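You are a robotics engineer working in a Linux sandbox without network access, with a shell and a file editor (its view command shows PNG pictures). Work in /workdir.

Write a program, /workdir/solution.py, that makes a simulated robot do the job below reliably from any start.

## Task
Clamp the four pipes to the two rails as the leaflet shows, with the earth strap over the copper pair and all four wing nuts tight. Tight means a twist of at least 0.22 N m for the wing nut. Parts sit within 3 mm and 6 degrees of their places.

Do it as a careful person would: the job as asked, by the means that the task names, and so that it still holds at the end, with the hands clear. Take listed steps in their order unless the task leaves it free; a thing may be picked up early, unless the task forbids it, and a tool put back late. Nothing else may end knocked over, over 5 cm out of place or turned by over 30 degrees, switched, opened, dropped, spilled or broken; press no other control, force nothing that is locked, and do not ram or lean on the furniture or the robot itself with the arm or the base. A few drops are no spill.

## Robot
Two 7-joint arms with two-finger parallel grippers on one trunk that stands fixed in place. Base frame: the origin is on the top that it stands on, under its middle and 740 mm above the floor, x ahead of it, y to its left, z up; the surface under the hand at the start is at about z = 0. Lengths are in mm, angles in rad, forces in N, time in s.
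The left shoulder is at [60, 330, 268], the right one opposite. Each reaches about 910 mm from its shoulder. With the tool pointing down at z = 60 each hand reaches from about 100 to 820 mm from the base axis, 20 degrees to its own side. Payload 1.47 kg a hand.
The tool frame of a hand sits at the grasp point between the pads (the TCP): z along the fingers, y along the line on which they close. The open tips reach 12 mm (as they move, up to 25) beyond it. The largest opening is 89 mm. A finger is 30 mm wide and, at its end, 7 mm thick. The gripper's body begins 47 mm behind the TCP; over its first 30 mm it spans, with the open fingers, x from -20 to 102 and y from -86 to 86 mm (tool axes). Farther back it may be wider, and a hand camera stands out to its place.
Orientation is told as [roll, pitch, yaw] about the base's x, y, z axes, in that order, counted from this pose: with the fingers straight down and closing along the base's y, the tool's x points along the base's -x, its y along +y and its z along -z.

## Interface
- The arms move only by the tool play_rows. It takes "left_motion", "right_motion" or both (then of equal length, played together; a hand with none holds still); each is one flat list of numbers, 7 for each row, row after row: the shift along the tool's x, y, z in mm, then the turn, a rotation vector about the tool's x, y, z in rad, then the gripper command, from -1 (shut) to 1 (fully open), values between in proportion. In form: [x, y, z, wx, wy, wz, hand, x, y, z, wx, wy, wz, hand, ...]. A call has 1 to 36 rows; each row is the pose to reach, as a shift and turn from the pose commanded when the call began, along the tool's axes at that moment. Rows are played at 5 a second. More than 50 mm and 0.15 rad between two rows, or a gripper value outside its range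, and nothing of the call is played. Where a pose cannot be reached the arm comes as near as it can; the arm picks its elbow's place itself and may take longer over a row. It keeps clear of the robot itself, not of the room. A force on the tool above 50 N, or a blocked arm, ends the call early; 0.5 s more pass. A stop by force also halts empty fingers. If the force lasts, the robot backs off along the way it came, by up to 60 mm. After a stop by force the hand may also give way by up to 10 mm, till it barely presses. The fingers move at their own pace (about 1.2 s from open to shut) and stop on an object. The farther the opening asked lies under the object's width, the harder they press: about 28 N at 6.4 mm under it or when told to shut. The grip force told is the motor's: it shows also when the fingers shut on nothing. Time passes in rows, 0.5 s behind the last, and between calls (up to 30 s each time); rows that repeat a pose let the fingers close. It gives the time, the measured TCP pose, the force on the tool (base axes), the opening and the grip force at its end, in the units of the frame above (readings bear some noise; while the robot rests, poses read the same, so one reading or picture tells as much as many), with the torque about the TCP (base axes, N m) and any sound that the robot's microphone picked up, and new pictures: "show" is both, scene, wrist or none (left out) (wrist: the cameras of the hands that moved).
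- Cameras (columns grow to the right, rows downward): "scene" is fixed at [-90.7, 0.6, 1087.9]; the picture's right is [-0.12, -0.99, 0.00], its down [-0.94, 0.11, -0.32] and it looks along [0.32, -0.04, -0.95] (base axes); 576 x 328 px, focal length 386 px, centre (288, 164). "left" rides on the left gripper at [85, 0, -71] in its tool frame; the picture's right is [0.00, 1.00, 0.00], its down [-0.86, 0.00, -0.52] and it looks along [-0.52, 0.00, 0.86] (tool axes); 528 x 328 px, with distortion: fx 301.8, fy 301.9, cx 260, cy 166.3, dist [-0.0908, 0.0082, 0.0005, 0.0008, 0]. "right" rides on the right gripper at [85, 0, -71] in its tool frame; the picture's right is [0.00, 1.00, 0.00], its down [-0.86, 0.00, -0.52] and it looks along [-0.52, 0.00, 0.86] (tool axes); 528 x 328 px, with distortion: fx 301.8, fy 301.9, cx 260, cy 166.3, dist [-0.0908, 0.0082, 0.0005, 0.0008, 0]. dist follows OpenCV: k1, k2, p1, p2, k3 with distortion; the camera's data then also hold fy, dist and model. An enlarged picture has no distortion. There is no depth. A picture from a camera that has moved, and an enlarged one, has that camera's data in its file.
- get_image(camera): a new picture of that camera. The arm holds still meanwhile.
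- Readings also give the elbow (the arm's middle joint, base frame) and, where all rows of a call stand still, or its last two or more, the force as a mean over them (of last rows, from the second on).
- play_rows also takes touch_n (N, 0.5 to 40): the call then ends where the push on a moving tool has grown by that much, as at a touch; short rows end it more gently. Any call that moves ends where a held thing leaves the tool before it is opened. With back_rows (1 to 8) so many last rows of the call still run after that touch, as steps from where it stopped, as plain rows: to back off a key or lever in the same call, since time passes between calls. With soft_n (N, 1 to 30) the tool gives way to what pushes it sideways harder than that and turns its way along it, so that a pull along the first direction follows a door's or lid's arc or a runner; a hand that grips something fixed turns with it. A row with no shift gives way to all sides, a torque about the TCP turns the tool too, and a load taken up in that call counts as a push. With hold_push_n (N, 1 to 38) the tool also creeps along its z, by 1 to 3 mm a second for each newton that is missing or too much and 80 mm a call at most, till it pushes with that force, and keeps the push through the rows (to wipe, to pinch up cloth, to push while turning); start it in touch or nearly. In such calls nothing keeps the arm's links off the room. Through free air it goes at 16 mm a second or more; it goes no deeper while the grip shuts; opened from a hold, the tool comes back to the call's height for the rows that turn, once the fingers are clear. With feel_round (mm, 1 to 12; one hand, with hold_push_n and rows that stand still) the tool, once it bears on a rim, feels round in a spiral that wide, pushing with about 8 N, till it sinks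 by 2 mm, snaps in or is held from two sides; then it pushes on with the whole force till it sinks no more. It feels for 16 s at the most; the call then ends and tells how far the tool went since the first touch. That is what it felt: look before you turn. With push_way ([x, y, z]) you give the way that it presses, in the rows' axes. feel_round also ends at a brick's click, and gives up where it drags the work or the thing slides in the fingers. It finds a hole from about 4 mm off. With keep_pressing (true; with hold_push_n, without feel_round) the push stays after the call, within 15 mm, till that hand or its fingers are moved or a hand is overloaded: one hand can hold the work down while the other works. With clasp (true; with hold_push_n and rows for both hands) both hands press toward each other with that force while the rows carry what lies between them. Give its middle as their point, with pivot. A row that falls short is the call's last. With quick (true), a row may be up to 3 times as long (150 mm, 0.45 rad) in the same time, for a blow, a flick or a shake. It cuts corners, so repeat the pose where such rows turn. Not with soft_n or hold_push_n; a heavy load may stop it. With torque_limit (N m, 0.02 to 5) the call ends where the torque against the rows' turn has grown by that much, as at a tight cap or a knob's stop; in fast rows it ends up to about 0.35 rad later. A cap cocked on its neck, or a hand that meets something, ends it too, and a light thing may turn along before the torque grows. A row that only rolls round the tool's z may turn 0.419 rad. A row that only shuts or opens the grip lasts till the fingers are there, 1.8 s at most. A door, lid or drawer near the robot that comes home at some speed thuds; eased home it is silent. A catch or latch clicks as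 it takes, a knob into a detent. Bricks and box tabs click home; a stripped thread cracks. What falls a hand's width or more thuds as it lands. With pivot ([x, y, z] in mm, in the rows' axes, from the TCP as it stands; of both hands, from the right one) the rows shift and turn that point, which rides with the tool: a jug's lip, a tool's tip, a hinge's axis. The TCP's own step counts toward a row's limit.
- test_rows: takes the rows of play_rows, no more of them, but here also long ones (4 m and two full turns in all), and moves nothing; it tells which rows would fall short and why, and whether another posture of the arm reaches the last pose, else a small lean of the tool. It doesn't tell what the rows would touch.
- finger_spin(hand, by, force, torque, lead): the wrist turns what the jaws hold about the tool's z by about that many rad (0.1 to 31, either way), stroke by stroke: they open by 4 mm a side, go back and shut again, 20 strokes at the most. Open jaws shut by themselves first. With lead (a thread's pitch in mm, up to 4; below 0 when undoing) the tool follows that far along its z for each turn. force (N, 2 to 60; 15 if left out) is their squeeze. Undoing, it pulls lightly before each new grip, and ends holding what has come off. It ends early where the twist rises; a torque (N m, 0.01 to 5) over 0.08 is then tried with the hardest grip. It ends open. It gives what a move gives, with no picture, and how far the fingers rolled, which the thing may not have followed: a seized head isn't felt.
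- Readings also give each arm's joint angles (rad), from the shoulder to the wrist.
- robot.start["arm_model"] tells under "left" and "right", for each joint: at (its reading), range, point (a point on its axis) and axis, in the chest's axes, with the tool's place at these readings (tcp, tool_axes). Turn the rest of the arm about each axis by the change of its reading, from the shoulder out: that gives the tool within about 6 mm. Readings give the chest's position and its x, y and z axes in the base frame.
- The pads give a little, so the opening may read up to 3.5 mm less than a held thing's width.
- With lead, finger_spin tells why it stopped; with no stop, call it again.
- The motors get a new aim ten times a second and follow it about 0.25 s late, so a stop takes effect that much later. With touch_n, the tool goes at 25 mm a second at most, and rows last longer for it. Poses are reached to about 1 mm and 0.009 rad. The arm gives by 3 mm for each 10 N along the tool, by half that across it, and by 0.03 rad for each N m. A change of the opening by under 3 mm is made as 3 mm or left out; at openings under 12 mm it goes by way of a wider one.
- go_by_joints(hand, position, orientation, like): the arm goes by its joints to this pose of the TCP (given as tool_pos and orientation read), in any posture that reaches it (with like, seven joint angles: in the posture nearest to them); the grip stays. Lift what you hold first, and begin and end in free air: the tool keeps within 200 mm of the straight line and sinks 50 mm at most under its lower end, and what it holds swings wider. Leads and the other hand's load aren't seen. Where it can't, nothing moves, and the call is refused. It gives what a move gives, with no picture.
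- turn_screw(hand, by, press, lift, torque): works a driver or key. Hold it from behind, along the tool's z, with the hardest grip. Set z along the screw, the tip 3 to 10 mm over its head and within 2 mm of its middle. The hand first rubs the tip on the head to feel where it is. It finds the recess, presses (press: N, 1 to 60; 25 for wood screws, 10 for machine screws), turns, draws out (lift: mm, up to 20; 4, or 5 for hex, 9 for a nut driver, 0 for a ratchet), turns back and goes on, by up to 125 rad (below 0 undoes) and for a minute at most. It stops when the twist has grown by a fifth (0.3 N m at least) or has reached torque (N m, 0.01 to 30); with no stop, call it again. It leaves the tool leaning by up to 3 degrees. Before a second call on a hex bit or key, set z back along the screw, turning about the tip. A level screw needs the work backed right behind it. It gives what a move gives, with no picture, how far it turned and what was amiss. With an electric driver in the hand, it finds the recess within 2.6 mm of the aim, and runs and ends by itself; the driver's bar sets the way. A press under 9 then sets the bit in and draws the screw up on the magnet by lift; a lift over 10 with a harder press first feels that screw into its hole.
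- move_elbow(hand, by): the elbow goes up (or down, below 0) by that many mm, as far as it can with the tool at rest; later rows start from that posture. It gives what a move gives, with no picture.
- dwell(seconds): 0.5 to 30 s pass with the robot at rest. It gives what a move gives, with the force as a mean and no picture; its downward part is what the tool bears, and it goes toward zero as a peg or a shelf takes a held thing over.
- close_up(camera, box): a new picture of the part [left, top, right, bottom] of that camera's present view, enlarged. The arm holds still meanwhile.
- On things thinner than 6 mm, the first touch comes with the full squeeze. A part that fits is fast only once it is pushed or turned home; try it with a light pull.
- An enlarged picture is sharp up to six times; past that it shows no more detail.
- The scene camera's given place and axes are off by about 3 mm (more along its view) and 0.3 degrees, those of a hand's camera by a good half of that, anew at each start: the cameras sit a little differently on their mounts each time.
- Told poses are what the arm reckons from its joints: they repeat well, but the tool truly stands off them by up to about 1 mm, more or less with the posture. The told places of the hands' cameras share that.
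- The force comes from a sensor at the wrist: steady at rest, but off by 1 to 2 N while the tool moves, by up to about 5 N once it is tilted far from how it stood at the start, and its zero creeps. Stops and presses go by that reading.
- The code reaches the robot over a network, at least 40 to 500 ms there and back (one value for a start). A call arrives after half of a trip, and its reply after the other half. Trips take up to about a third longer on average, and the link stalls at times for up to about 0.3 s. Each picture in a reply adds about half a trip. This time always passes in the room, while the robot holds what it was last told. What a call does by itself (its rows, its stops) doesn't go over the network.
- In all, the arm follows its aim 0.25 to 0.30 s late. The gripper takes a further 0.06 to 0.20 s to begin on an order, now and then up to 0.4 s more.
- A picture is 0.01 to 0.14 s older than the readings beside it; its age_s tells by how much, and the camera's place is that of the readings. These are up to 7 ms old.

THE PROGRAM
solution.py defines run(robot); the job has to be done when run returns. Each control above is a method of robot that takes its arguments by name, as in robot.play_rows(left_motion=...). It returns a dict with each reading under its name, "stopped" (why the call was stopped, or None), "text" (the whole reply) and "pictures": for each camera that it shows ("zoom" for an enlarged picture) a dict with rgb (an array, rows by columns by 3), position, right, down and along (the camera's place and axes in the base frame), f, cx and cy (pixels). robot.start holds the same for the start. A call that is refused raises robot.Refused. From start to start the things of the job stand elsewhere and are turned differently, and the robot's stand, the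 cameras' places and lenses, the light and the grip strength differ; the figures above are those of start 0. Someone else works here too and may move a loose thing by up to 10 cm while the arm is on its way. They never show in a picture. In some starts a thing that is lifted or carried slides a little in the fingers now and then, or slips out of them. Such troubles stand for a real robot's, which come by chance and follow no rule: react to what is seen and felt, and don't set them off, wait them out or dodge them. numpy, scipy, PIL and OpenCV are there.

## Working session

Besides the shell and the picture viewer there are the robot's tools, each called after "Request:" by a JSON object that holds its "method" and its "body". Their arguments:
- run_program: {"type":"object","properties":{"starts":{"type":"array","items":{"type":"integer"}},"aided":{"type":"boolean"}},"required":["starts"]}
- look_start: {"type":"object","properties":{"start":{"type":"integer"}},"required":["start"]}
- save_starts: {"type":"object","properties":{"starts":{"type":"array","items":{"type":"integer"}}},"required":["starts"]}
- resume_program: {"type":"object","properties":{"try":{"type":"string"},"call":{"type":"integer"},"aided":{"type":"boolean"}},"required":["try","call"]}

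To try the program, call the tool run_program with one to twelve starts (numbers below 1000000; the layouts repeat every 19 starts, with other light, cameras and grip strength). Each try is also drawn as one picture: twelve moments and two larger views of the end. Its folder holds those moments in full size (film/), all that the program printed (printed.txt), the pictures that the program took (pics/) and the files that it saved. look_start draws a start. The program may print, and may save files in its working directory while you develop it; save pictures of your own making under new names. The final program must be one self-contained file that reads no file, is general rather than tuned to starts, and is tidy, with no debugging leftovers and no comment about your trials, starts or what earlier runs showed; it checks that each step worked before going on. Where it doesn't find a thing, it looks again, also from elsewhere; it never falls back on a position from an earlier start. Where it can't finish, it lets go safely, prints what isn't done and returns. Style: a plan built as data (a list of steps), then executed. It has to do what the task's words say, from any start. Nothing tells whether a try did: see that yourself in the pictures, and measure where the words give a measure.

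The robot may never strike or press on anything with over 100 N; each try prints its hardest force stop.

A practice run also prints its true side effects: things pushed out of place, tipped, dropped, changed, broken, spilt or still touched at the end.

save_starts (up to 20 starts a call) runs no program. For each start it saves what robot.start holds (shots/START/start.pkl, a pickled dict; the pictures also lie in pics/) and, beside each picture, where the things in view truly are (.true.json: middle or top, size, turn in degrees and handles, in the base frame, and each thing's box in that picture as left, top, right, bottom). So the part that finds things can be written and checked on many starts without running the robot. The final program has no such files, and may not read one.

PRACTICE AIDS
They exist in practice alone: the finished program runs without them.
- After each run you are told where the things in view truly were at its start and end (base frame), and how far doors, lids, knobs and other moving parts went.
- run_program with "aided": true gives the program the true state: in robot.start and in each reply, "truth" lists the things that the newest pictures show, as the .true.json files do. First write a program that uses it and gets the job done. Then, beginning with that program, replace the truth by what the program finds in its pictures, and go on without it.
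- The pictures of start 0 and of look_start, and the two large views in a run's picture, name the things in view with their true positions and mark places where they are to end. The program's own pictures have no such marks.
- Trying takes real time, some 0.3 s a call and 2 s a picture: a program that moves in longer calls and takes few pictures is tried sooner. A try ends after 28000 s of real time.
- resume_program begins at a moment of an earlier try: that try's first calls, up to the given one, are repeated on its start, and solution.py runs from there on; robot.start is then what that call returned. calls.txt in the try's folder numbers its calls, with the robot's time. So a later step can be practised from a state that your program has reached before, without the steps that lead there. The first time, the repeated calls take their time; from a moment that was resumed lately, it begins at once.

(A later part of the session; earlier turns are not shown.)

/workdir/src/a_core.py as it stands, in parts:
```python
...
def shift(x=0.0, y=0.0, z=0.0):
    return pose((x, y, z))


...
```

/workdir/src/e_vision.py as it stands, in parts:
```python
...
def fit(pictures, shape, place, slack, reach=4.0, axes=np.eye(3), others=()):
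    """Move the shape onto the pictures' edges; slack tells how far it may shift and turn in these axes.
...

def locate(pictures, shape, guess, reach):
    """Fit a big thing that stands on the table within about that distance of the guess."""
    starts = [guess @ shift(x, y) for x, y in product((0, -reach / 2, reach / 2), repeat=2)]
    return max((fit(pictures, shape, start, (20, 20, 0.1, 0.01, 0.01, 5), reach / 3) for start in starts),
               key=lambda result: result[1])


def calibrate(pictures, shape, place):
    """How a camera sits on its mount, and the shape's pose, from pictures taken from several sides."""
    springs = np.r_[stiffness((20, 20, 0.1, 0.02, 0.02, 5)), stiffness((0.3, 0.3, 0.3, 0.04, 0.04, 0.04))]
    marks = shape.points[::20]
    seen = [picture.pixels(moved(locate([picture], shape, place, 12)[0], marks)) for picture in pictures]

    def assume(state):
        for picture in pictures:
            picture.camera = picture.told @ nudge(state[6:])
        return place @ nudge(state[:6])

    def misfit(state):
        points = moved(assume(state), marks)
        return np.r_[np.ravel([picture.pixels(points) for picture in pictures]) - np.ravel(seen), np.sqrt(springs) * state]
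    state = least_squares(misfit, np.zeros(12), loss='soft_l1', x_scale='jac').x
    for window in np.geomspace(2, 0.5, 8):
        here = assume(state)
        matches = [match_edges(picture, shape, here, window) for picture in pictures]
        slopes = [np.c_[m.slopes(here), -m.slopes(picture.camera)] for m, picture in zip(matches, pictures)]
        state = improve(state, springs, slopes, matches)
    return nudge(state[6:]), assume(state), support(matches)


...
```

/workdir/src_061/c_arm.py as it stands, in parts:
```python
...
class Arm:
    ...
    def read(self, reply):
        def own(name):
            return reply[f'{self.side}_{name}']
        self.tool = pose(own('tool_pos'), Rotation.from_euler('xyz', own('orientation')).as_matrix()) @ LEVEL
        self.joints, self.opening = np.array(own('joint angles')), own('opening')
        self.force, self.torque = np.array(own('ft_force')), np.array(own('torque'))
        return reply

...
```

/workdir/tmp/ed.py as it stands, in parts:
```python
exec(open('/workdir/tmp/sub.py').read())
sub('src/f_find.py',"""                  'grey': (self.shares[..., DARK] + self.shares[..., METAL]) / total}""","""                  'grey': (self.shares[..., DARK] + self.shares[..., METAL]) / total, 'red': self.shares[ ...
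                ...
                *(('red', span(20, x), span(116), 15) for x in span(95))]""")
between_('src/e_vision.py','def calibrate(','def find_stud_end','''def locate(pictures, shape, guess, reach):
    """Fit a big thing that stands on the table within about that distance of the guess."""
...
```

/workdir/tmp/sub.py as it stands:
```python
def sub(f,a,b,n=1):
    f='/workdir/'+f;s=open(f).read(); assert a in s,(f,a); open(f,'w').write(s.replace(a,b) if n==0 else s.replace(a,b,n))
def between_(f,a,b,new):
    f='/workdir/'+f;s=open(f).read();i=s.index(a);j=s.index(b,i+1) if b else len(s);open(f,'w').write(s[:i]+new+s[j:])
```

```bash
cd /workdir; cat tmp/sv.py tmp/t43.py tmp/t44.py tmp/mk.sh tmp/ds5.py tmp/rep.py dev/log.py
```

```text
"""offline survey replay"""
from st import *
import re
def load(run,noise=None):
    ps=pics(run); t=open(f'/workdir/runs/{run}/log.txt').read()
    nr=int(re.search(r'\|(\d+)\] cal right',t)[1]); nl=int(re.search(r'\|(\d+)\] cal left',t)[1])
    ps=[p for p in ps if p['n']<=nl]
    def mk(p):
        q=Picture(p['pic'],p['opening'])
        if noise: q.told=q.camera=q.told@noise[p['side']]
        q.side=p['side']; return q
    f0=ps[0]['pic']['f']
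    sweep=[mk(p) for p in ps if abs(p['pic']['f']-f0)<5]
    cal={s:[mk(p) for p in ps if abs(p['pic']['f']-f0)>=5 and p['side']==s] for s in ('right','left')}
    return sweep,cal
def workplace():
    class Fake: start=pickle.load(open(f'/workdir/shots/0/start.pkl','rb'))
    return Workplace(Fake,[st.kind for st in make_plan() if st.fetch])
def six(T): v=between(np.eye(4),T); return np.r_[v[:3],np.degrees(v[3:])].round(2).tolist()
import os
STARTS=sorted(int(f[:-4]) for f in os.listdir('/workdir/tmp/svs'))
def loads(s,noise=None):
    ps=pickle.load(open(f'/workdir/tmp/svs/{s}.pkl','rb'))
    def mk(p):
        q=Picture(p['pic'],p['opening'])
        if noise: q.told=q.camera=q.told@noise[p['side']]
        q.side=p['side']; return q
    f0=ps[0]['pic']['f']
    return [mk(p) for p in ps if abs(p['pic']['f']-f0)<5],{s:[mk(p) for p in ps if abs(p['pic']['f']-f0)>=5 and p['side']==s] for s in ('right','left')}
PLATE_AT={0:(340,-10),1:(340,190),2:(340,190),3:(340,-10),4:(340,190),5:(340,90),6:(290,-260),7:(340,90),8:(340,-110),9:(340,190),10:(340,-60),11:(340,190),12:(340,-110),13:(340,190),14:(340,-210),15:(340,-410),16:(340,-310),17:(340,-410),18:(340,-210)}
from sv import *
from multiprocessing import Pool
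def peaks(table,pattern,yaws,n=3):
    total = table.shares.sum(2) + 1e-6
    layers = {'mat': table.bare, 'wood': table.shares[..., COPPER] / total, 'bright': table.brightness / total,'grey': (table.shares[..., DARK] + table.shares[..., METAL]) / total}
    scores=[]
    for yaw in yaws:
        kernels = {name: np.zeros((121, 121), np.float32) for name, *_ in pattern}
        for name, xs, ys, weight in pattern:
            corners = moved(turn('z', yaw), rectangle(xs, ys, 0))[:, 1::-1] / table.CELL + 60
            patch = cv2.fillPoly(np.zeros((121, 121), np.float32), [np.round(corners).astype(np.int32)], 1)
            kernels[name] += patch * weight / patch.sum()
        scores.append(sum(cv2.filter2D(layers[name].astype(np.float32), -1, kernel, borderType=cv2.BORDER_CONSTANT) for name, kernel in kernels.items()))
    scores=np.array(scores); out=[]
    for _ in range(n):
        k,i,j=np.unravel_index(scores.argmax(),scores.shape)
        out.append((scores[k,i,j],shift(*(np.array((i,j))*table.CELL+table.CORNER))@turn('z',yaws[k])))
        scores[:,max(0,i-25):i+25,max(0,j-25):j+25]=-9
    return out
def one(s):
    sweep,cal=loads(s); table=TopView(sweep); px,py=PLATE_AT[s%19]; t=f'{s:3d}'
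    for name,shape,pattern,yaws in (('P',PLATE, PLATE_PATTERN, range(-90, 90, 5)), ('R',RACK, RACK_PATTERN, range(-90, 90, 5)),('L',LEAFLET_FRONT, LEAFLET_PATTERN, range(-45, 45, 3))):
        t+=' '+name
        for sc,T in peaks(table,pattern,yaws,2):
            F,b=find_fixture(sweep,shape,T); t+=f' [{sc:.2f} {b:.2f} {F[0,3]-px:.0f},{F[1,3]-py:.0f}]'
    return t
with Pool(2) as p:
    for t in p.imap(one,STARTS): print(t)
from sv import *
from multiprocessing import Pool
import time
K=float(sys.argv[1])
def one(s):
    rng=np.random.default_rng(s)
    noise={side:nudge(K*np.r_[rng.normal(0,1.6,3),np.radians(rng.normal(0,0.17,3))]) for side in ('left','right')}
    sweep,cal=loads(s,noise); table=TopView(sweep); px,py=PLATE_AT[s%19]; t=f'{s:3d}'
    plate,b=find_fixture(sweep,PLATE,table.match(PLATE_PATTERN, range(-90, 90, 5))); t+=f' {plate[0,3]-px:5.1f} {plate[1,3]-py:5.1f} {b:.2f}'
    for side in cal:
        if not cal[side]: continue
        t0=time.time(); m,pl,b=calibrate(cal[side],PLATE,plate); t+=f' | {side[0]} {pl[0,3]-px:5.1f} {pl[1,3]-py:5.1f} {pl[2,3]:4.1f} b{b:.2f} {six(noise[side]@m)} {time.time()-t0:.1f}s'+('<<<' if b<0.8 or abs(pl[0,3]-px)>2 or abs(pl[1,3]-py)>2.2 else '')
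    return t
with Pool(2) as p:
    for t in p.imap(one,STARTS if len(sys.argv)<3 else map(int,sys.argv[2:])): print(t)
#!/bin/bash
cd /workdir; for f in src/[a-z]_*.py; do python3 -c "import sys;print(open('$f').read().rstrip()+'\n\n')"; done | python3 -c "import sys;print(sys.stdin.read().rstrip())" > solution.py
for f in "$@"; do cat dev/$f.py >> solution.py; done
python3 -c "compile(open('solution.py').read(),'s','exec')"; wc -l solution.py
from sv import *
import os
os.makedirs('svs',exist_ok=True)
seen={}
for d in sorted(glob.glob('/workdir/runs/0[3-9]*_start*')):
    run=d.split('/')[-1]; s=int(run.split('start')[1])
    if not os.path.exists(d+'/pics.pkl') or os.path.exists(f'svs/{s}.pkl'): continue
    try:
        t=open(d+'/log.txt').read(); nl=int(re.search(r'\|(\d+)\] cal left',t)[1])
    except Exception: continue
    ps=[p for p in pics(run) if p['n']<=nl]
    if len(ps)<22: continue
    pickle.dump([dict(pic=p['pic'],opening=p['opening'],side=p['side']) for p in ps],open(f'svs/{s}.pkl','wb'))
    print(s,len(ps),re.findall(r'cal \w+ (.*)',t))
import sys,glob,re,collections
for d in sorted(glob.glob(f'/workdir/runs/{sys.argv[1]}_*')):
    try: t=open(d+'/log.txt').read().split('\n')
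    except: print(d,'no log');continue
    done=sum('PRINT done' in l for l in t)
    print('==',d.split('/')[-1],'done',done,t[-2][:40],'picks',sum('PICK' in l for l in t),'noway',sum('NO WAY' in l for l in t),'search',sum('SEARCH' in l for l in t),'feel',sum('feel_round' in l for l in t))
    c=collections.OrderedDict()
    for l in t:
        if 'PRINT' in l and 'PRINT done' not in l and 'PRINT not done' not in l:
            k,m=l.split(' PRINT ',1); c.setdefault(m[:120],[]).append(k)
    for m,k in c.items(): print('  ',k[0],m,f'x{len(k)}' if len(k)>1 else '')


# ---- development instrumentation ----
import pickle, time as _time
np.set_printoptions(precision=1, suppress=True, linewidth=220)
_S = dict(clock=0, n=0, truth=[], last=None)
_print = print
_LOG = open('log.txt', 'w', buffering=1)
def L(*a): _print(f"[{_S['clock']:.0f}|{_S['n']}]", *a, file=_LOG)
import sys, traceback
def print(*a): (_print(traceback.format_exc()[-700:]) if sys.exc_info()[1] and not isinstance(sys.exc_info()[1], Trouble) else None); L('PRINT', *a); (_print(str(a[0])[:90]) if str(a[0]).startswith('stopped') else None)
def P(T): return f"{T[:3,3]} b{heading(T):.0f} l{lean(T):.0f}"
def six(v): return np.r_[v[:3], np.degrees(v[3:])]
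class Spy:
    def __init__(s, r): s.r = r; s.start = r.start; s.Refused = r.Refused
    def __getattr__(s, n):
        def f(**k):
            _S['n'] += 1
            try: d = getattr(s.r, n)(**k)
            except s.Refused as e:
                _S['n'] -= 1
                (L('   REFUSED', n, str(e)[:150]) if 'found no way' not in str(e) else None); raise
            _S['clock'] = d.get('clock', _S['clock']); _S['last'] = d
            if d.get('truth'):
                t = d['truth']; _S['truth'] = t.get('things', t) if isinstance(t, dict) else t
            ex = [l for l in d['text'].split('\n') if l and not l.startswith(('left_', 'right_', 'clock', 'chest'))]
            if n == 'test_rows':
                if 'every row is' not in d['text']: L('   test', ' '.join(ex)[:300])
            elif n not in ('close_up', 'get_image'):
                side = k.get('hand') or ('left' if 'left_motion' in k else 'right')
                o = {a: b for a, b in k.items() if a in ('touch_n', 'hold_push_n', 'torque_limit', 'feel_round')}
                ex = [e.replace('the force on the tool changed by as much as was asked','touch').replace('stopped in row','st').split('; the ')[0][:100] for e in ex if 'joints allow' not in e and 'stops so far' not in e and 'arm so far' not in e]
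                if any('leant' in e or 'blocked' in e for e in ex): L('PRINT LEANT:', ex[0], d[side+'_joint angles'])
                if o or ex or VERBOSE: L('   ', n[:4], side[0], o or '', np.array(d[side+'_tool_pos']), 'F', np.array(d[side+'_ft_force']), 'Tz', d[side+'_torque'][2], 'w', d[side+'_opening'], 'q7', d[side+'_joint angles'][6], ex or '')
            return d
        return f
VERBOSE = False
_pics = []
def _wrap(owner, name, before=None, after=None):
    g = owner[name] if isinstance(owner, dict) else getattr(owner, name)
    static = not isinstance(owner, dict) and isinstance(owner.__dict__[name], staticmethod)
    def f(*a, **k):
        b = before(*a, **k) if before else None
        r = g(*a, **k)
        if after: after(r, b, *a, **k)
        return r
    if isinstance(owner, dict): owner[name] = f
    else: setattr(owner, name, staticmethod(f) if static else f)
def _true(kind, p):
    c = [t for t in _S['truth'] if t['name'].split()[0] == kind.name.split()[0] and t['name'].split()[-1] == kind.name.split()[-1]]
    if not c: return ''
    t = min(c, key=lambda t: np.linalg.norm(p-t['centre'])); return f"true {p-t['centre']} y{t['yaw']} t{t['tilt']}"
def _shot(r, b, arm, *a, **k):
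    _S['pic'] = r; _pics.append(dict(n=_S['n'], side=arm.side, pic=_S['last']['pictures']['zoom'], opening=arm.opening, mount=arm.mount, load=arm.load and (arm.load.kind.name, arm.load.place)))
def _draw(tag, shape, place, others=()):
    p = _S['pic']; im = p.rgb.copy()
    for u, v in p.pixels(outline(p, shape, place, others)[0]): cv2.circle(im, (int(u*8), int(v*8)), 6, (255, 0, 255), -1, cv2.LINE_AA, 3)
    _pics[-1].update(tag=tag, place=place); cv2.imwrite(f"v{_S['n']:04d}_{tag}.jpg", im[:, :, ::-1])
_wrap(Arm, 'photo', after=_shot)
_wrap(Workplace, 'calibrate', after=lambda r, b, s, arm: L('cal', arm.side, six(between(np.eye(4), arm.mount)), P(s.plates[arm]) if arm in s.plates else None))
_wrap(Workplace, 'survey', after=lambda r, b, s: L('survey', '; '.join(f"{p.kind.name} {p.middle[:2].round()} {p.quality:.2f}" for p in sorted(s.room.loose, key=lambda p: (p.kind.name, -p.quality)))))
def _ins(r, b, s, arm, part): L('inspect', part.kind.name, part.middle, 'moved', part.middle-b, f'q{part.quality:.2f} up{part.place[2,2]:.2f}', _true(part.kind, part.middle)); _draw('insp', part.kind.shape, part.place)
_wrap(Workplace, 'inspect', lambda s, arm, part: part.middle, _ins)
_wrap(Workplace, 'pick', lambda s, part, g: L('PICK', part.kind.name, g.arm.side, 'w', g.grip.width, P(g.tool), f'cost {g.cost:.1f}', 'direct' if g.direct else 'relay'))
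_wrap(Workplace, 'push', lambda s, part, g: L('PUSH', part.kind.name, g.arm.side, part.middle, P(g.tool), 'by', g.push, f'cost {g.cost:.1f}'))
_wrap(globals(), 'slip_out', after=lambda r, b, arm, space: r and L('  SLIPPED OUT to', P(arm.aim)))
def _ml(r, b, arm): L('  load', six(between(b, arm.load.place)), f'borne {r:.2f} w{arm.opening}', _true(arm.load.kind, moved(arm.tool@arm.load.place, arm.load.kind.shape.middle))); _draw('load', arm.load.kind.shape, _S['pic'].tool@arm.load.place)
_wrap(Workplace, 'measure_load', lambda arm: arm.load.place, _ml)
_wrap(Workplace, 'search', lambda s, kind, near, **k: L('SEARCH', kind.name, near, k), lambda r, b, s, kind, near, **k: L('found', '; '.join(f'{p.middle[:2].round()} q{p.quality:.2f} u{p.place[2,2]:.1f}' for p in s.room.loose if p.kind is kind and p.quality > 0.5)))
_wrap(Workplace, 'set_down', after=lambda r, b, s, arm, *a: L('SET DOWN', s.room.loose[-1].middle))
_wrap(Workplace, 'send', after=lambda r, b, s, arm, goal, *a: r or L('  NO WAY', arm.side, P(goal), 'from', P(arm.aim), arm.joints.tolist()))
def _fit(r, b, pictures, shape, place, *a, **k):
    _S['fit'] = r
STUD_END = Shape([mark(circle(3.15, 0, 0, 0)), block((0, 1), span(1), (-30, -29), OTHER, False)], 1)
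def _st(r, b, picture, tip): L('  stud', r[0]-tip, f'{r[1]:.2f}'); _draw('stud', STUD_END, shift(*r[0]))
_wrap(globals(), 'find_stud_end', after=_st)
_wrap(globals(), 'fit', after=_fit)
def _cf(r, b, place, arm, step, seat):
    p = place.room.mounted[-1]; L('  confirm', six(between(seat, p.place)), f"{_S['fit'][1]:.2f}", _true(p.kind, moved(seat, p.kind.shape.middle))); _draw('conf', p.kind.shape, p.place)
_wrap(globals(), 'confirm', lambda place, arm, step, seat: L(f'  seated {over_seat(arm, seat):.1f}', arm.force), _cf)
_wrap(globals(), 'lower', after=lambda r, b, arm, seat, h, **k: L('  lowered', f'over {over_seat(arm, seat):.1f} (from {h:.1f})', (arm.carried-seat)[:2,3]))
def _fn(r, b, place, arm, nut, seat): L('  nut', six(between(seat, nut.place)), f"{_S['fit'][1]:.2f}", _true(NUT, nut.middle)); _draw('nut', NUT.shape, nut.place)
_wrap(globals(), 'find_nut', after=_fn)
import io, base64, zlib
def _named():
    d = {k: v for k, v in globals().items() if isinstance(v, (Kind, Shape))}
    d.update({k+'.shape': v.shape for k, v in d.items() if isinstance(v, Kind)})
    d.update({f'{k.name}.g{i}': g for k, gs in GRIPS.items() for i, g in enumerate(gs)})
    return d
def _save(r, b, place, step):
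    names = {id(v): k for k, v in _named().items()}
    class Pk(pickle.Pickler):
        def persistent_id(s, o): return 'robot' if isinstance(o, Spy) else (o.__name__ if isinstance(o, type) and o.__name__ in globals() and globals()[o.__name__] is o and not o.__module__.startswith(('scipy', 'numpy')) else names.get(id(o)))
    place.done = getattr(place, 'done', len(place.room.mounted) - 1) + 1
    place.room.key = place.room.last_space = None
    f = io.BytesIO(); Pk(f).dump((place, _S['n']))
    open(f'state{place.done:02d}_{_S["n"]}.bin', 'wb').write(base64.b64encode(zlib.compress(f.getvalue())))
_wrap(globals(), 'carry_out', after=_save)
_wrap(Workplace, 'survey', after=lambda r, b, s: _save(r, b, s, None))
def _resume(text, extra=0, count=99):
    global Workplace, make_plan
    mp, W = make_plan, Workplace
    def load(robot, kinds):
        names = {**globals(), **_named(), 'robot': robot, 'Workplace': W}
        class Un(pickle.Unpickler):
            def persistent_load(s, k): return names[k]
        place, _S['n'] = Un(io.BytesIO(zlib.decompress(base64.b64decode(text)))).load()
        W.survey = lambda s: None
        for a in place.arms: a.chain.clockwise = np.sign(a.chain.axes[6] @ a.chain.tool[:3, 2])
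        place.arms[1].other, place.arms[0].other = place.arms
        for k in ('mishaps', 'losses', 'phantoms'): setattr(place, k, getattr(place, k, []))
        place.done += extra
        place.kinds = kinds; del _S['plan'][:place.done]; del _S['plan'][count:]
        globals()['Workplace'] = W
        return place
    def plan(): _S['plan'] = mp(); return _S['plan']
    Workplace, make_plan = load, plan
_run = run
def run(robot):
    try: _run(Spy(robot))
    finally:
        L('END cpu', _time.process_time()); _print('end', _S['clock'], _S['n'])
        if KEEP: pickle.dump(_pics, open('pics.pkl', 'wb'))
KEEP = True
def _sp(r, b, pictures, kind, spot, room):
    L('  perched', kind.name, 'at', moved(inverse(room.fixtures[-1][1]), spot)[:2], len(pictures), 'views:', moved(inverse(room.fixtures[-1][1]), r.middle), r.place[2,:3], f'q{r.quality:.2f}'); _draw('perch', kind.shape, r.place)
_wrap(globals(), 'sight_perched', after=_sp)

_lo = look_over
def look_over(place, step):
    global fit
    f0, out = fit, []
    def f1(pictures, shape, pl, *a, **k):
        r = f0(pictures, shape, pl, *a, **k); out.append(f'{r[1]:.2f}/{distance(r[0], pl):.1f}'); return r
    fit = f1
    try: _lo(place, step)
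    finally: fit = f0; L('LOOK', ' '.join(out))
```

```bash
cd /workdir; sed -n 250,378p src/i_job.py; nproc; free -g
```

```text
        for first in range(0, len(strokes), 600):
            options = self.ranked(space, part, strokes[first:first + 600])
            if options and options[0].cost < limit:
                return options[0]
        return best

    def ranked(self, space, part, options):
        """The options that an arm can take, the cheapest first."""
        options = [option for arm in self.arms if arm.radius(part.middle) < 850
                   for option in within_reach(arm, space, part, options) if not self.is_refused(arm, option.tool)]
        for option in options:
            option.cost += 1.5 * (not self.is_looking(option, part))
        return sorted(options, key=lambda option: option.cost)

    @staticmethod
    def is_looking(grasp, part):
        look = look_pose(grasp.tool, part.kind.shape, part.place)
        return (distance(grasp.arm.aim, look) < 30 and angle_between(grasp.arm.aim, look) < 25
                and turned_over(grasp.arm.joints) == turned_over(grasp.posture))

    def choose(self, step):
        """The part of the step's kind that is easiest to take; if none can be taken, what is known is put in doubt."""
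        while True:
            parts = sorted((part for part in self.room.loose if part.kind is step.kind), key=lambda part: -part.quality)
            plans = [(self.best_grasp(step, part), part, rank >= self.wanted(step.kind))
                     for rank, part in enumerate(parts) if rank < self.wanted(step.kind) or part.quality > SURE]
            plans = [(grasp.cost + 30 * (part.quality <= SURE) + 40 * spare * (1 - part.quality) - 50 * part.perched, part)
                     for grasp, part, spare in plans if grasp]
            if plans:
                return min(plans, key=lambda plan: plan[0])[1]
            self.detours['doubt'] += 1
            self.refused.clear()
            known = self.known(step.kind)
            if self.detours['doubt'] > 6:
                raise Trouble(f'no {step.kind.name} is to be had')
            if self.detours['doubt'] % 2:
                for part in known:
                    self.room.clear_around(part)
            else:
                self.room.loose = [part for part in self.room.loose if part not in known]
                self.search(step.kind, known[0].middle if known else self.room.plate[:3, 3])

    def approach(self, step, part):
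        """Bring a hand to where it sees the part and can go on to grasp it."""
        measured = False
        for _ in range(40):
            grasp = self.best_grasp(step, part)
            if grasp is None:
                break
            arm = grasp.arm
            self.park(arm.other)
            if abs(arm.grip - grasp.grip.opening) > 1:
                arm.set_grip(grasp.grip.opening)
            if measured and self.is_looking(grasp, part):
                if arm.can(grasp.path):
                    return grasp
            elif arm.could(grasp.tool) and self.move(arm, look_pose(grasp.tool, part.kind.shape, part.place), grasp.tool):
                self.inspect(arm, part)
                measured = True
                continue
            self.refused.append((arm, grasp.tool))
        raise Trouble(f'no hand gets at the {part.kind.name}')

    def take(self, step, part):
        """Pick the part up, or push it to where that can be done; gives the grasp."""
        grasp = self.approach(step, part)
        try:
            if grasp.arm.go(grasp.before):
                raise Trouble(f"the hand doesn't get down to the {part.kind.name}")
            (self.push if grasp.held is None else self.pick)(part, grasp)
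        except Trouble as trouble:
            self.refused.append((grasp.arm, grasp.tool))
            self.mishaps.append(part.middle)
            if part.perched and part in self.room.loose:
                self.room.loose.remove(part)
                raise Missing(str(trouble), part.kind, part.middle) from trouble
            raise
        return grasp

    def push(self, part, grasp):
        arm, tool, way = grasp.arm, grasp.tool, unit(grasp.push)
        stop = arm.go(tool, 5, touch_n=3) or arm.go(shift(*grasp.push) @ tool, 5, touch_n=12)
        self.detours['push'] += 1
        slid = max(0, (arm.tool - tool)[:3, 3] @ way)
        behind = shift(*-min(slid, 4) * way) @ raised(arm.aim, 2)
        upward = [behind, raised(behind, 20), raised(behind, 45)]
        arm.play(upward if arm.can(upward) else [behind, behind @ shift(z=-20), behind @ shift(z=-45)])
        arm.set_grip(SPIN_OPENING)
        self.room.loose.remove(part)
        self.search(part.kind, part.middle + 0.7 * slid * way)
        if stop and slid < 30:
            raise Trouble(f"the {part.kind.name} can't be pushed that way")

    def pick(self, part, grasp):
        arm, grip, tool = grasp.arm, grasp.grip, grasp.tool
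        above = tool @ shift(z=-grip.bite - 30)
        on_floor = overlaps(tool[None], part, grip)[0] < 7 and part.kind is NUT
        arm.go(raised(tool, -4 * on_floor), 5, touch_n=2 if on_floor else 4)
        if arm.tool[2, 3] > tool[2, 3] + 3:
            arm.go(above)
            raise Trouble(f'the fingers met something on the way to the {part.kind.name}')
        if on_floor:
            arm.go(raised(arm.aim, 1.2))
        arm.set_grip(0)
        width = arm.opening
        as_planned = -3.6 < width - grip.width < 2.5
        if width < 2 or not (as_planned or (part.kind is NUT and grip is not WING_FLATS)):
            arm.set_grip(grip.opening)
            arm.go(above)
            raise Trouble(f'the fingers shut on {width:.0f} mm instead of {grip.width:.0f} mm')
        self.room.loose.remove(part)
        arm.load = Load(part.kind, shift(*-between(tool, arm.tool)[:3] * (1, 0, 1)) @ grasp.held, grip, as_planned)
        arm.go(above, 15)
        self.lift_clear(arm)
        self.measure_load(arm)

    def lift_clear(self, arm):
        """Raise the hand until it and its load are free of the things below."""
        tools = np.array([raised(arm.aim, height) for height in range(0, 100, 10)])
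        first = np.argmax(self.room.space().fits_hand(tools, round(arm.opening), 6, 10, arm.load))
        if first:
            arm.go(tools[first], 15)

    @staticmethod
    def measure_load(arm):
        """See how the load lies in the fingers, in which it may have slid or turned."""
        load, shape = arm.load, arm.load.kind.shape
        if load.kind in PIPES or not load.known:
            return 1
2
               total        used        free      shared  buff/cache   available
Mem:               3           0           2           0           1           3
Swap:              0           0           0
```

```bash
cd /workdir/tmp; sed -i "s/'grey': (table.shares\[..., DARK\] + table.shares\[..., METAL\]) \/ total}/'grey': (table.shares[..., DARK] + table.shares[..., METAL]) \/ total,'red': table.shares[..., RED] \/ total}/" t43.py; time OMP_NUM_THREADS=1 python3 t43.py
```

```text
  0 P [2.23 0.79 0,-1] [1.75 0.27 298,-45] R [4.01 0.72 -1,300] [2.45 0.66 188,1008] L [2.93 0.88 197,-1] [2.14 0.41 180,96]
  1 P [2.44 0.96 -2,-1] [1.76 0.28 298,-33] R [4.07 0.64 2,301] [2.38 0.19 -7,177] L [2.95 0.75 198,15] [2.19 0.28 181,114]
  2 P [2.35 0.97 1,1] [1.72 0.29 278,-4] R [4.18 0.74 0,301] [2.28 0.18 -3,178] L [2.82 0.82 174,37] [2.26 0.46 -88,-46]
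  3 P [2.33 0.90 -1,1] [1.77 0.28 287,-56] R [4.06 0.74 0,302] [2.50 0.67 189,1008] L [2.79 0.75 201,-11] [2.12 0.53 -96,66]
  4 P [2.33 0.96 2,1] [1.79 0.26 304,-69] R [4.16 0.56 -1,301] [2.30 0.14 -12,199] L [2.90 0.85 210,-9] [2.10 0.44 -97,-57]
  5 P [2.33 0.74 -1,-1] [1.75 0.29 290,-10] R [4.32 0.42 0,298] [2.41 0.16 25,173] L [2.94 0.85 186,43] [2.17 0.60 180,153]
  6 P [2.36 0.95 0,-1] [1.64 0.27 257,-51] R [4.24 0.62 1,299] [2.87 0.31 187,971] L [2.89 0.83 166,5] [2.15 0.44 164,117]
  7 P [2.40 0.93 -1,-2] [1.73 0.30 275,-140] R [4.12 0.63 -0,300] [2.41 0.14 24,177] L [2.97 0.88 189,-97] [2.17 0.59 179,-0]
  8 P [2.36 0.91 1,2] [1.76 0.29 288,-50] R [4.31 0.64 -4,300] [3.26 0.44 191,1003] L [2.96 0.91 205,14] [2.12 0.49 205,96]
  9 P [2.38 0.88 -1,2] [1.70 0.35 279,-138] R [4.17 0.60 -1,301] [2.29 0.17 -3,174] L [2.95 0.84 178,-84] [2.21 0.20 276,-12]
 10 P [2.30 0.92 0,-1] [1.81 0.27 308,-48] R [4.29 0.68 0,300] [3.14 0.44 192,1010] L [2.90 0.74 214,10] [2.13 0.51 206,119]
 11 P [2.32 0.94 -3,2] [1.78 0.34 293,-25] R [4.11 0.65 2,302] [2.22 0.14 10,199] L [2.68 0.82 204,46] [2.11 0.45 -98,-73]
 12 P [2.42 0.97 2,-1] [1.71 0.32 275,20] R [4.27 0.65 2,299] [3.24 0.47 191,1010] L [2.63 0.93 177,93] [2.13 0.38 -93,39]
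 13 P [2.29 0.94 2,2] [1.72 0.26 286,-21] R [4.15 0.31 -2,299] [2.27 0.16 -22,174] L [2.95 0.72 183,55] [2.17 0.60 179,139]
 14 P [2.30 0.92 1,1] [1.77 0.25 284,-152] R [4.21 0.72 1,301] [3.17 0.44 186,970] L [2.83 0.77 196,-94] [2.06 0.50 186,18]
 15 P [2.37 0.63 -1,-1] [1.80 0.29 301,-35] R [4.18 0.71 3,300] [3.22 0.45 180,996] L [2.93 0.67 218,21] [2.11 0.62 217,139]
 16 P [2.35 0.81 -2,-0] [1.81 0.33 287,-50] R [4.19 0.63 -1,300] [3.09 0.43 190,972] L [2.89 0.81 208,11] [2.12 0.49 210,-99]
 17 P [2.38 0.94 -1,-2] [1.79 0.29 286,-36] R [4.34 0.72 0,299] [3.18 0.45 187,970] L [2.75 0.76 202,11] [2.02 0.34 -98,64]
 18 P [2.46 0.95 -0,-1] [1.69 0.35 235,-55] R [4.26 0.73 0,300] [3.21 0.44 189,971] L [2.95 0.80 140,4] [2.21 0.65 139,114]
 19 P [2.30 0.90 -0,0] [1.75 0.29 283,-43] R [4.19 0.74 1,300] [2.59 0.19 -3,177] L [2.98 0.83 197,-2] [2.15 0.57 221,-99]
 23 P [2.24 0.95 0,1] [1.78 0.30 295,-54] R [4.19 0.49 1,297] [2.28 0.15 -25,172] L [2.95 0.78 210,-11] [2.17 0.32 205,82]
 24 P [2.43 0.86 -1,1] [1.75 0.33 290,-1] R [4.12 0.47 0,301] [2.21 0.14 24,176] L [2.83 0.70 185,45] [2.10 0.50 -90,51]
 32 P [2.27 0.96 3,-1] [1.75 0.23 291,-14] R [4.13 0.65 -2,302] [2.28 0.15 -19,177] L [2.97 0.84 188,58] [2.15 0.61 183,144]
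 33 P [2.47 0.97 -1,-1] [1.77 0.29 309,-163] R [4.21 0.59 -1,301] [3.14 0.44 188,973] L [2.93 0.86 197,-92] [2.15 0.53 193,15]
 34 P [2.32 0.65 -1,2] [1.82 0.30 300,-29] R [4.11 0.71 3,300] [3.20 0.45 189,989] L [2.92 0.70 209,32] [2.12 0.62 212,119]
 36 P [2.40 0.91 -1,-0] [1.78 0.30 284,-31] R [4.23 0.54 -2,301] [3.17 0.44 191,971] L [2.85 0.81 208,14] [2.10 0.55 205,112]
 39 P [2.36 0.97 -3,-1] [1.73 0.33 297,-29] R [4.13 0.67 2,300] [2.30 0.17 -8,173] L [2.68 0.78 197,14] [2.11 0.57 -99,62]
 41 P [2.37 0.96 1,-1] [1.76 0.29 300,-62] R [4.12 0.73 2,300] [2.51 0.60 192,1006] L [2.71 0.94 204,-15] [2.12 0.43 -88,-63]
 43 P [2.36 0.76 -4,-1] [1.75 0.27 287,-8] R [4.36 0.36 -3,300] [2.45 0.15 2,171] L [2.93 0.85 190,36] [2.20 0.20 180,137]
 45 P [2.33 0.79 1,2] [1.73 0.29 274,-137] R [4.29 0.64 1,301] [2.38 0.15 -8,178] L [2.98 0.76 190,-92] [2.16 0.50 180,12]
 46 P [2.39 0.97 -1,-0] [1.78 0.32 286,-57] R [4.22 0.65 0,300] [3.30 0.48 190,1009] L [2.93 0.90 205,14] [2.13 0.38 206,107]
 47 P [2.37 0.92 0,0] [1.72 0.34 282,-134] R [4.02 0.68 -1,300] [2.20 0.24 176,-728] L [2.71 1.00 180,-85] [2.11 0.55 -95,75]
114 P [2.22 0.72 1,-0] [1.75 0.27 297,-47] R [4.03 0.73 -1,301] [2.50 0.65 192,1007] L [2.93 0.91 197,-2] [2.13 0.61 218,-107]
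115 P [2.32 0.97 0,-2] [1.75 0.24 296,-30] R [4.03 0.71 -1,300] [2.34 0.14 5,192] L [2.93 0.84 201,14] [2.13 0.21 184,113]
116 P [2.36 0.93 0,-2] [1.72 0.26 282,9] R [4.19 0.49 1,302] [2.33 0.14 11,199] L [2.80 0.74 172,33] [2.30 0.44 -89,-54]
117 P [2.33 0.64 -1,1] [1.76 0.31 287,-51] R [4.28 0.73 1,300] [2.48 0.66 188,1007] L [2.94 0.67 202,-14] [2.16 0.53 189,96]
118 P [2.37 0.86 -0,-1] [1.79 0.25 302,-56] R [4.14 0.63 -0,301] [2.27 0.14 -7,216] L [2.94 0.81 212,-8] [2.17 0.30 212,102]
119 P [2.35 0.90 -1,-2] [1.75 0.22 281,-16] R [4.12 0.48 -0,301] [2.34 0.16 14,173] L [2.83 0.95 186,42] [2.08 0.41 -80,63]
120 P [2.36 0.92 -0,-3] [1.65 0.27 258,-48] R [4.14 0.62 -2,298] [2.83 0.25 187,973] L [2.92 0.77 169,6] [2.25 0.78 444,520]
121 P [2.41 0.96 -1,1] [1.73 0.34 286,-145] R [4.20 0.51 -0,301] [2.22 0.14 21,177] L [2.69 0.91 187,-94] [2.16 0.54 -97,-54]
122 P [2.32 0.83 -1,0] [1.79 0.30 287,-49] R [4.37 0.65 2,298] [3.31 0.44 189,1005] L [2.86 0.89 205,12] [2.12 0.39 209,102]
123 P [2.36 0.98 -2,2] [1.72 0.34 281,-138] R [4.22 0.48 -0,299] [2.32 0.15 -8,172] L [2.96 0.84 179,-84] [2.21 0.39 180,-7]
124 P [2.32 0.88 2,-1] [1.82 0.29 312,-47] R [4.30 0.68 0,299] [3.13 0.45 189,1006] L [2.95 0.92 216,9] [2.14 0.16 318,127]
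125 P [2.29 0.96 1,0] [1.80 0.33 298,-22] R [4.17 0.73 0,300] [2.26 0.13 -2,173] L [2.89 0.90 209,44] [2.12 0.53 219,124]
126 P [2.44 0.89 -1,2] [1.70 0.28 269,23] R [4.32 0.64 -2,299] [3.33 0.49 193,1009] L [2.87 0.92 172,96] [2.16 0.53 182,207]
127 P [2.28 0.94 1,0] [1.74 0.26 291,2] R [4.14 0.55 -3,300] [2.42 0.14 -22,181] L [2.97 0.94 183,57] [2.16 0.62 179,144]
128 P [2.39 0.95 3,-5] [1.75 0.23 295,-148] R [3.98 0.42 -0,301] [3.23 0.44 190,971] L [2.94 0.86 199,-91] [2.10 0.49 198,7]
129 P [2.35 0.93 -1,0] [1.80 0.28 302,-30] R [4.07 0.72 0,300] [3.14 0.43 176,997] L [2.83 0.97 209,30] [2.03 0.61 217,-81]
130 P [2.25 0.88 1,-2] [1.69 0.22 296,-49] R [4.33 0.63 -0,298] [3.04 0.40 191,975] L [2.75 0.86 205,9] [1.97 0.84 381,28]
131 P [2.42 0.69 -2,1] [1.78 0.32 282,-30] R [4.08 0.71 2,301] [3.22 0.47 191,989] L [2.95 0.84 207,15] [2.14 0.46 208,120]
132 P [2.40 0.97 1,1] [1.68 0.35 237,-53] R [4.24 0.56 3,302] [3.19 0.37 185,971] L [2.90 0.81 142,6] [2.12 0.26 151,-168]
real	0m56.812s
user	1m48.543s
sys	0m1.107s
```

```bash
cd /workdir/tmp; time OMP_NUM_THREADS=1 python3 t44.py 1.5 | cut -c1-200
```

```text
  0   3.5  -1.8 0.72 | r   1.0   1.9  0.2 b0.89 [1.35, -0.14, -0.8, -0.1, -0.22, -0.0] 0.5s | l   0.1   1.1  0.1 b0.89 [0.26, 0.05, -0.07, -0.06, -0.11, 0.11] 0.5s
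  1  -4.5   3.7 0.96 | r  -0.6  -0.7 -0.3 b0.90 [0.38, -0.19, -2.19, 0.23, 0.08, 0.12] 0.5s | l   0.4   0.0  0.1 b0.91 [-1.29, 0.1, 0.26, -0.11, -0.05, 0.06] 0.5s
  2  -3.3   3.9 0.96 | r   0.1  -0.2  0.1 b0.89 [-0.67, -0.52, -1.28, 0.12, 0.2, -0.1] 0.5s | l   0.8   0.8  0.2 b0.90 [-1.06, -2.13, -0.37, -0.41, 0.2, 0.23] 0.5s
  3  -5.1   7.5 0.74 | r  -0.2   0.7 -0.3 b0.92 [-1.01, 1.78, -1.67, 0.44, 0.35, -0.07] 0.5s | l  -2.6   2.0 -0.1 b0.51 [4.95, -4.25, 2.66, -0.31, -0.11, -0.05] 0.5s<<<
  4   6.7   0.3 0.90 | r  -0.0   0.1 -0.5 b0.90 [-1.52, -0.17, -1.94, 0.12, 0.04, 0.38] 0.5s | l   2.6   0.8 -1.1 b0.52 [-0.26, -0.0, 1.39, 0.13, -0.25, 0.03] 0.5s<<<
  5  -1.5  -5.2 0.71 | r   0.8   0.5 -0.2 b0.91 [-1.71, 1.76, -0.58, 0.08, 0.07, -0.3] 0.5s | l   0.2  -1.1  0.2 b0.89 [-1.84, -0.95, 0.4, -0.08, 0.13, -0.04] 0.5s
  6   1.8  -3.8 0.93 | r   0.7  -0.1 -0.7 b0.92 [0.71, 1.28, -2.49, 0.3, 0.05, -0.24] 0.5s | l   0.6  -0.8  0.1 b0.94 [1.1, 0.69, -1.9, 0.2, 0.02, 0.3] 0.5s
  7   0.5   1.5 0.87 | r   1.3  -0.5 -0.3 b0.92 [0.12, -0.8, -1.31, 0.19, 0.15, 0.1] 0.5s | l  -0.0   0.0 -0.4 b0.94 [-0.29, 0.18, -1.96, -0.15, -0.07, -0.23] 0.5s
  8  -0.2   1.6 0.88 | r  -0.2   0.3 -1.0 b0.89 [-1.99, 2.6, -1.06, 0.26, 0.16, -0.04] 0.5s | l   0.2   0.8 -0.1 b0.88 [-1.59, -1.34, 1.36, -0.28, -0.26, 0.01] 0.5s
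  9  -0.8   0.9 0.94 | r   1.2   0.1 -0.3 b0.89 [3.27, -1.48, -0.39, -0.04, -0.2, 0.4] 0.5s | l  -0.4   0.6  0.3 b0.90 [-1.19, 0.4, -3.45, 0.19, 0.25, -0.14] 0.5s
 10   1.2  -3.1 0.73 | r   0.4   0.4 -0.8 b0.93 [1.34, 0.47, -3.04, 0.1, -0.24, -0.21] 0.5s | l   0.6   0.1  0.0 b0.89 [-0.88, -0.66, 3.33, -0.09, 0.05, 0.03] 0.5s
 11  -2.4   6.4 0.93 | r  -0.1  -0.3 -0.6 b0.89 [-1.14, -2.23, 0.53, -0.18, 0.13, -0.07] 0.5s | l  -0.2   1.1 -0.8 b0.90 [-1.33, 0.24, -0.17, 0.15, -0.16, -0.13] 0.5s
 12   0.6   4.3 0.97 | r   1.3   1.0 -0.2 b0.94 [-0.52, -1.13, -0.84, 0.03, 0.05, 0.12] 0.5s | l   1.3   0.2 -0.1 b0.93 [-1.18, 1.87, 1.29, 0.19, 0.28, -0.32] 0.5s
 13  -5.2  -4.9 0.87 | r  -0.2  -0.4 -0.4 b0.91 [1.82, 0.48, 0.51, 0.15, -0.07, -0.09] 0.5s | l  -2.6  -3.7 -0.6 b0.35 [3.31, -6.4, 3.62, -0.04, 0.19, 0.07] 0.5s<<<
 14   6.1  -1.7 0.89 | r   0.0   0.1 -1.2 b0.67 [-2.45, 0.26, -1.32, -0.13, 0.33, -0.29] 0.5s<<< | l  -0.1   1.1 -0.2 b0.91 [1.3, -3.87, -1.04, -0.49, -0.02, 0.36] 0.5s
 15   0.9  -4.4 0.86 | r   0.7  -1.2 -0.0 b0.91 [-2.75, 3.61, -1.44, 0.33, 0.19, -0.15] 0.5s
 16  -0.4   0.4 0.95 | r   0.1  -0.5  0.4 b0.90 [1.5, 0.05, -1.93, -0.23, 0.07, -0.23] 0.5s | l   0.7  -0.1  0.3 b0.89 [-1.9, 0.82, 0.37, 0.25, 0.27, -0.16] 0.5s
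 17   4.1  -4.2 0.63 | r   1.7  -4.4 -0.1 b0.56 [-0.26, -2.56, -1.11, 0.04, -0.31, 0.29] 0.5s<<<
 18  -2.1   2.2 0.82 | r   0.7  -0.2 -1.1 b0.94 [0.97, 2.33, -0.45, 0.52, -0.07, 0.3] 0.5s | l   0.2   0.5 -0.4 b0.87 [-1.78, -2.69, 2.61, -0.27, 0.34, 0.2] 0.5s
 19  -0.2   3.1 0.84 | r   0.3  -0.1 -0.5 b0.92 [2.13, 0.42, -1.02, -0.05, -0.14, 0.13] 0.5s | l  -0.6  -0.3 -0.1 b0.92 [-0.46, 1.04, 0.45, 0.02, 0.23, -0.36] 0.5s
 23  -1.1   5.8 0.79 | r   0.4  -0.1 -0.1 b0.91 [-1.02, 0.23, 0.74, 0.37, -0.1, -0.13] 0.5s | l   0.6  -0.9  0.1 b0.90 [0.24, -2.66, -0.34, -0.17, 0.01, -0.55] 0.5s
 24  -3.0   1.5 0.77 | r  -1.8  -1.4  0.1 b0.52 [0.65, -1.83, 0.25, -0.39, -0.12, 0.22] 0.5s<<< | l   0.5   0.5  0.6 b0.90 [0.61, -0.27, -1.05, 0.02, -0.28, -0.06] 0.5s
 32   2.8  -0.1 0.91 | r   0.6   0.8  0.5 b0.90 [2.21, -0.91, -2.4, -0.05, -0.23, 0.07] 0.5s | l   0.8   0.4  0.6 b0.89 [2.38, 1.37, 2.08, 0.11, -0.02, -0.41] 0.5s
 33  -4.0  -2.1 0.95 | r  -0.2   0.3 -0.8 b0.94 [1.21, -0.24, 1.7, 0.21, -0.03, -0.11] 0.5s | l   0.4   1.0 -0.8 b0.91 [1.64, 0.7, -1.77, -0.18, -0.27, 0.28] 0.5s
 34  -2.8   4.3 0.59 | r   0.9   0.9 -0.3 b0.91 [-1.12, -0.13, -1.65, 0.02, -0.08, 0.07] 0.5s
 36  -0.7  -0.2 0.77 | r  -0.4  -0.4 -0.2 b0.89 [0.57, 0.67, -4.02, -0.05, 0.08, 0.0] 0.5s
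 39  -1.0   1.7 0.97 | r   0.6   0.2 -0.1 b0.92 [1.42, 1.99, -1.44, 0.31, 0.07, -0.05] 0.5s | l  -0.2  -0.5  0.2 b0.87 [-0.35, -0.22, 0.54, -0.05, -0.34, 0.08] 0.5s
 41   0.9  -0.7 0.68 | r  -0.5   0.1  0.4 b0.93 [-0.46, -2.3, -1.26, -0.28, -0.25, 0.29] 0.5s | l   0.5  -1.4  0.4 b0.92 [-0.2, -0.24, -0.3, 0.11, -0.07, 0.3] 0.5s
 43  -0.8   2.4 0.75 | r   1.3   0.1  0.4 b0.92 [-1.53, 0.99, -1.65, 0.21, 0.08, -0.05] 0.5s | l   0.1  -1.7  0.8 b0.90 [-0.01, -1.01, -0.06, 0.01, -0.6, 0.23] 0.5s
 45   2.5  -2.3 0.81 | r  -0.4   0.7  0.1 b0.92 [1.44, 1.07, 0.61, 0.1, 0.06, -0.13] 0.5s | l   0.8   0.2 -0.3 b0.90 [-0.77, -0.44, 0.12, 0.05, 0.03, 0.08] 0.5s
 46  -0.6   2.0 0.96 | r   0.1   0.5 -0.8 b0.95 [0.38, 0.16, -1.68, 0.03, 0.11, -0.09] 0.5s | l   0.6   0.2 -0.3 b0.92 [0.7, 1.48, 0.16, 0.2, -0.08, -0.33] 0.5s
 47   5.0   3.6 0.92 | r   0.4   0.5  0.3 b0.90 [-1.14, -0.67, 0.26, -0.13, 0.05, 0.16] 0.5s | l  -0.4   0.3  0.7 b0.91 [1.22, -1.16, -3.01, -0.26, -0.06, -0.16] 0.5s
114   0.3  -1.7 0.86 | r   0.4   0.7 -0.5 b0.93 [-1.49, -0.88, -3.1, -0.01, -0.14, 0.02] 0.5s | l   0.4   0.1  0.1 b0.88 [-1.86, 0.92, -0.31, 0.14, 0.17, -0.0] 0.5s
115  -1.7  -8.5 0.98 | r  -0.1  -1.0  0.2 b0.89 [-0.54, 0.9, -1.05, -0.25, 0.03, -0.12] 0.5s | l  -0.3  -0.3  0.3 b0.91 [1.17, -0.3, 0.2, -0.23, -0.06, -0.22] 0.5s
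116   1.6   1.3 0.89 | r   0.2  -0.3 -0.2 b0.92 [-0.81, -0.56, 1.24, -0.09, 0.12, -0.15] 0.5s | l   0.6  -0.2 -0.6 b0.89 [-0.66, 0.02, -0.61, -0.33, -0.03, 0.32] 0.5s
117  -1.1   2.7 0.64 | r   0.0   0.3  0.2 b0.93 [2.03, 2.28, 0.16, -0.01, -0.1, 0.26] 0.5s | l  -0.3  -0.8  0.4 b0.91 [0.45, 1.96, -0.06, 0.3, 0.08, -0.09] 0.5s
118   0.4   4.2 0.86 | r   0.1   1.1  0.1 b0.90 [0.02, 0.73, -1.62, 0.05, -0.13, -0.1] 0.5s | l   0.2   0.5  0.9 b0.91 [-0.55, -0.69, 3.68, -0.26, 0.11, -0.06] 0.5s
119   0.4  -1.2 0.77 | r   0.4   0.5 -0.3 b0.90 [1.49, -0.58, -3.09, -0.23, 0.06, 0.01] 0.5s | l   0.0   0.0  0.7 b0.92 [-1.79, 1.71, 1.75, 0.12, 0.02, 0.07] 0.5s
120  -1.7  -5.5 0.89 | r   0.8  -0.3  1.1 b0.91 [-0.05, 0.33, 1.53, 0.31, -0.03, 0.31] 0.5s | l  -0.1   0.1  0.6 b0.88 [-2.28, 1.01, -1.54, -0.09, 0.28, -0.29] 0.5s
121  -3.5   2.1 0.82 | r  -2.6  -3.9 -0.3 b0.57 [2.13, -0.51, 5.82, -0.09, -0.17, 0.21] 0.5s<<< | l  -0.4   0.5 -0.3 b0.91 [-1.77, -1.91, -0.2, -0.16, 0.13, 0.1] 0.5s
122  -0.6   1.7 0.93 | r   0.6   0.4  0.0 b0.90 [0.53, 0.32, -1.66, -0.01, 0.14, 0.06] 0.5s | l   0.6  -0.2  0.3 b0.92 [-0.05, 1.25, 2.15, -0.01, 0.16, 0.04] 0.5s
123  -1.3   1.4 0.97 | r  -0.5   0.1  0.0 b0.91 [-0.2, -0.88, 0.54, 0.13, 0.15, -0.36] 0.5s | l  -0.5   0.4 -0.3 b0.90 [-2.25, -1.42, 1.58, 0.14, 0.2, 0.13] 0.5s
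124  -2.1  -0.7 0.92 | r   0.8  -1.0 -0.1 b0.94 [-0.75, 2.43, -0.71, 0.2, -0.13, 0.08] 0.5s | l  -0.1  -0.4  0.2 b0.90 [-0.26, -1.27, -0.93, -0.26, 0.17, 0.14] 0.5s
125   9.0  -5.1 0.96 | r   4.8   3.1 -0.3 b0.64 [-1.37, -4.63, -2.66, -0.22, -0.4, -0.35] 0.5s<<< | l   5.5  -4.5 -0.3 b0.60 [-2.52, -7.16, -2.57, -0.1, 0.17, -0.09] 0.5s<<<
126  -2.8   4.1 0.86 | r  -0.4   0.2 -0.4 b0.94 [2.78, 0.52, -1.25, -0.08, -0.24, -0.54] 0.5s | l   0.2   0.0 -0.3 b0.89 [-0.34, 0.5, 2.67, 0.14, -0.33, 0.16] 0.5s
127   7.7  -3.3 0.82 | r   0.3  -0.3 -0.3 b0.88 [0.3, -1.35, -1.56, -0.18, -0.07, -0.13] 0.5s | l   1.1  -0.8 -0.2 b0.53 [-0.95, -2.62, 1.18, -0.26, -0.18, 0.45] 0.5s<<<
128   8.3  -6.9 0.87 | r   5.3  -5.7  0.1 b0.69 [1.85, 0.97, -0.82, 0.39, 0.3, 0.43] 0.5s<<< | l   5.6  -3.6 -0.2 b0.63 [0.51, -3.96, -0.91, 0.12, 0.31, -0.11] 0.5s<<<
129  -1.2   2.4 0.67 | r  -0.8   0.4  0.3 b0.90 [-1.3, -0.03, 0.58, 0.02, 0.04, 0.43] 0.5s
130   0.2   2.8 0.75 | r   0.7   0.1  0.4 b0.91 [0.66, -0.9, -1.46, 0.08, -0.07, -0.01] 0.5s | l   0.4   0.1  0.4 b0.93 [-0.84, 1.9, -0.66, 0.05, -0.13, 0.32] 0.5s
131  -2.1   3.3 0.61 | r   0.3   1.2 -0.1 b0.89 [-1.98, 0.99, -1.31, 0.12, -0.01, -0.34] 0.5s
132  -1.1   5.2 0.97 | r   0.6   0.9  0.4 b0.95 [1.38, 0.05, -0.98, -0.06, -0.34, -0.11] 0.5s | l   0.7  -0.3  0.5 b0.90 [1.41, -0.47, -3.28, 0.02, 0.32, -0.31] 0.5s
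real	0m48.877s
user	1m33.748s
sys	0m1.082s
```

```bash
cd /workdir; grep -n "force\|50 N\|overload" runs/063_start132/log.txt | grep -v "touch" | head; cat runs/063_start132/printed.txt | tail -20; ls runs/063_start132 | head -30
```

```text
end 1997.1 1151
calls.txt
film
film.png
log.txt
pics
pics.pkl
printed.txt
solution.py
state00_59.bin
state01_87.bin
state02_141.bin
state03_181.bin
state04_209.bin
state05_233.bin
state06_257.bin
state07_283.bin
state08_302.bin
state09_323.bin
state10_355.bin
state11_394.bin
state12_425.bin
state13_452.bin
state14_478.bin
state15_531.bin
state16_610.bin
state17_789.bin
state18_833.bin
state19_972.bin
state20_1019.bin
state21_1102.bin
```

```bash
cd /workdir; cat > /tmp/e.py <<'EOF'
exec(open('/workdir/tmp/sub.py').read())
between_('src/e_vision.py','def locate(','def calibrate(','''def locate(picture, shape, guess):
    """Fit a big thing that shows within about 20 mm of the guess."""
    starts = [guess @ shift(x, y) for x, y in product(range(-14, 15, 7), repeat=2)]
    return max((fit([picture], shape, start, (20, 20, 2, 0.1, 0.1, 5), 4.5) for start in starts),
               key=lambda result: result[1])[0]


''')
sub('src/e_vision.py',"locate([picture], shape, place, 12)[0]","locate(picture, shape, place)")
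EOF
python3 /tmp/e.py; tmp/mk.sh; cd tmp; time OMP_NUM_THREADS=1 python3 t44.py 1.5 > o1.txt; grep '<<<' o1.txt | cut -c1-200; head -3 o1.txt
```

```text
2441 solution.py
121  -3.5   2.1 0.82 | r  -1.1  -0.5 -0.9 b0.59 [2.64, -0.8, 0.42, -0.08, -0.13, 0.2] 1.1s<<< | l  -0.4   0.5 -0.3 b0.91 [-1.77, -1.91, -0.2, -0.16, 0.13, 0.1] 1.1s
  0   3.5  -1.8 0.72 | r   1.0   2.0  0.2 b0.89 [1.35, -0.14, -0.79, -0.1, -0.22, -0.0] 1.1s | l   0.1   1.1  0.1 b0.89 [0.26, 0.05, -0.07, -0.06, -0.11, 0.11] 1.1s
  1  -4.5   3.7 0.96 | r  -0.6  -0.7 -0.3 b0.90 [0.38, -0.19, -2.19, 0.23, 0.08, 0.12] 1.1s | l   0.4   0.0  0.1 b0.91 [-1.3, 0.1, 0.26, -0.11, -0.05, 0.06] 1.1s
  2  -3.3   3.9 0.96 | r   0.1  -0.2  0.1 b0.89 [-0.67, -0.52, -1.28, 0.12, 0.2, -0.1] 1.1s | l   0.8   0.8  0.2 b0.90 [-1.06, -2.14, -0.37, -0.42, 0.2, 0.23] 1.1s
real	1m15.929s
user	2m26.255s
sys	0m0.999s
```

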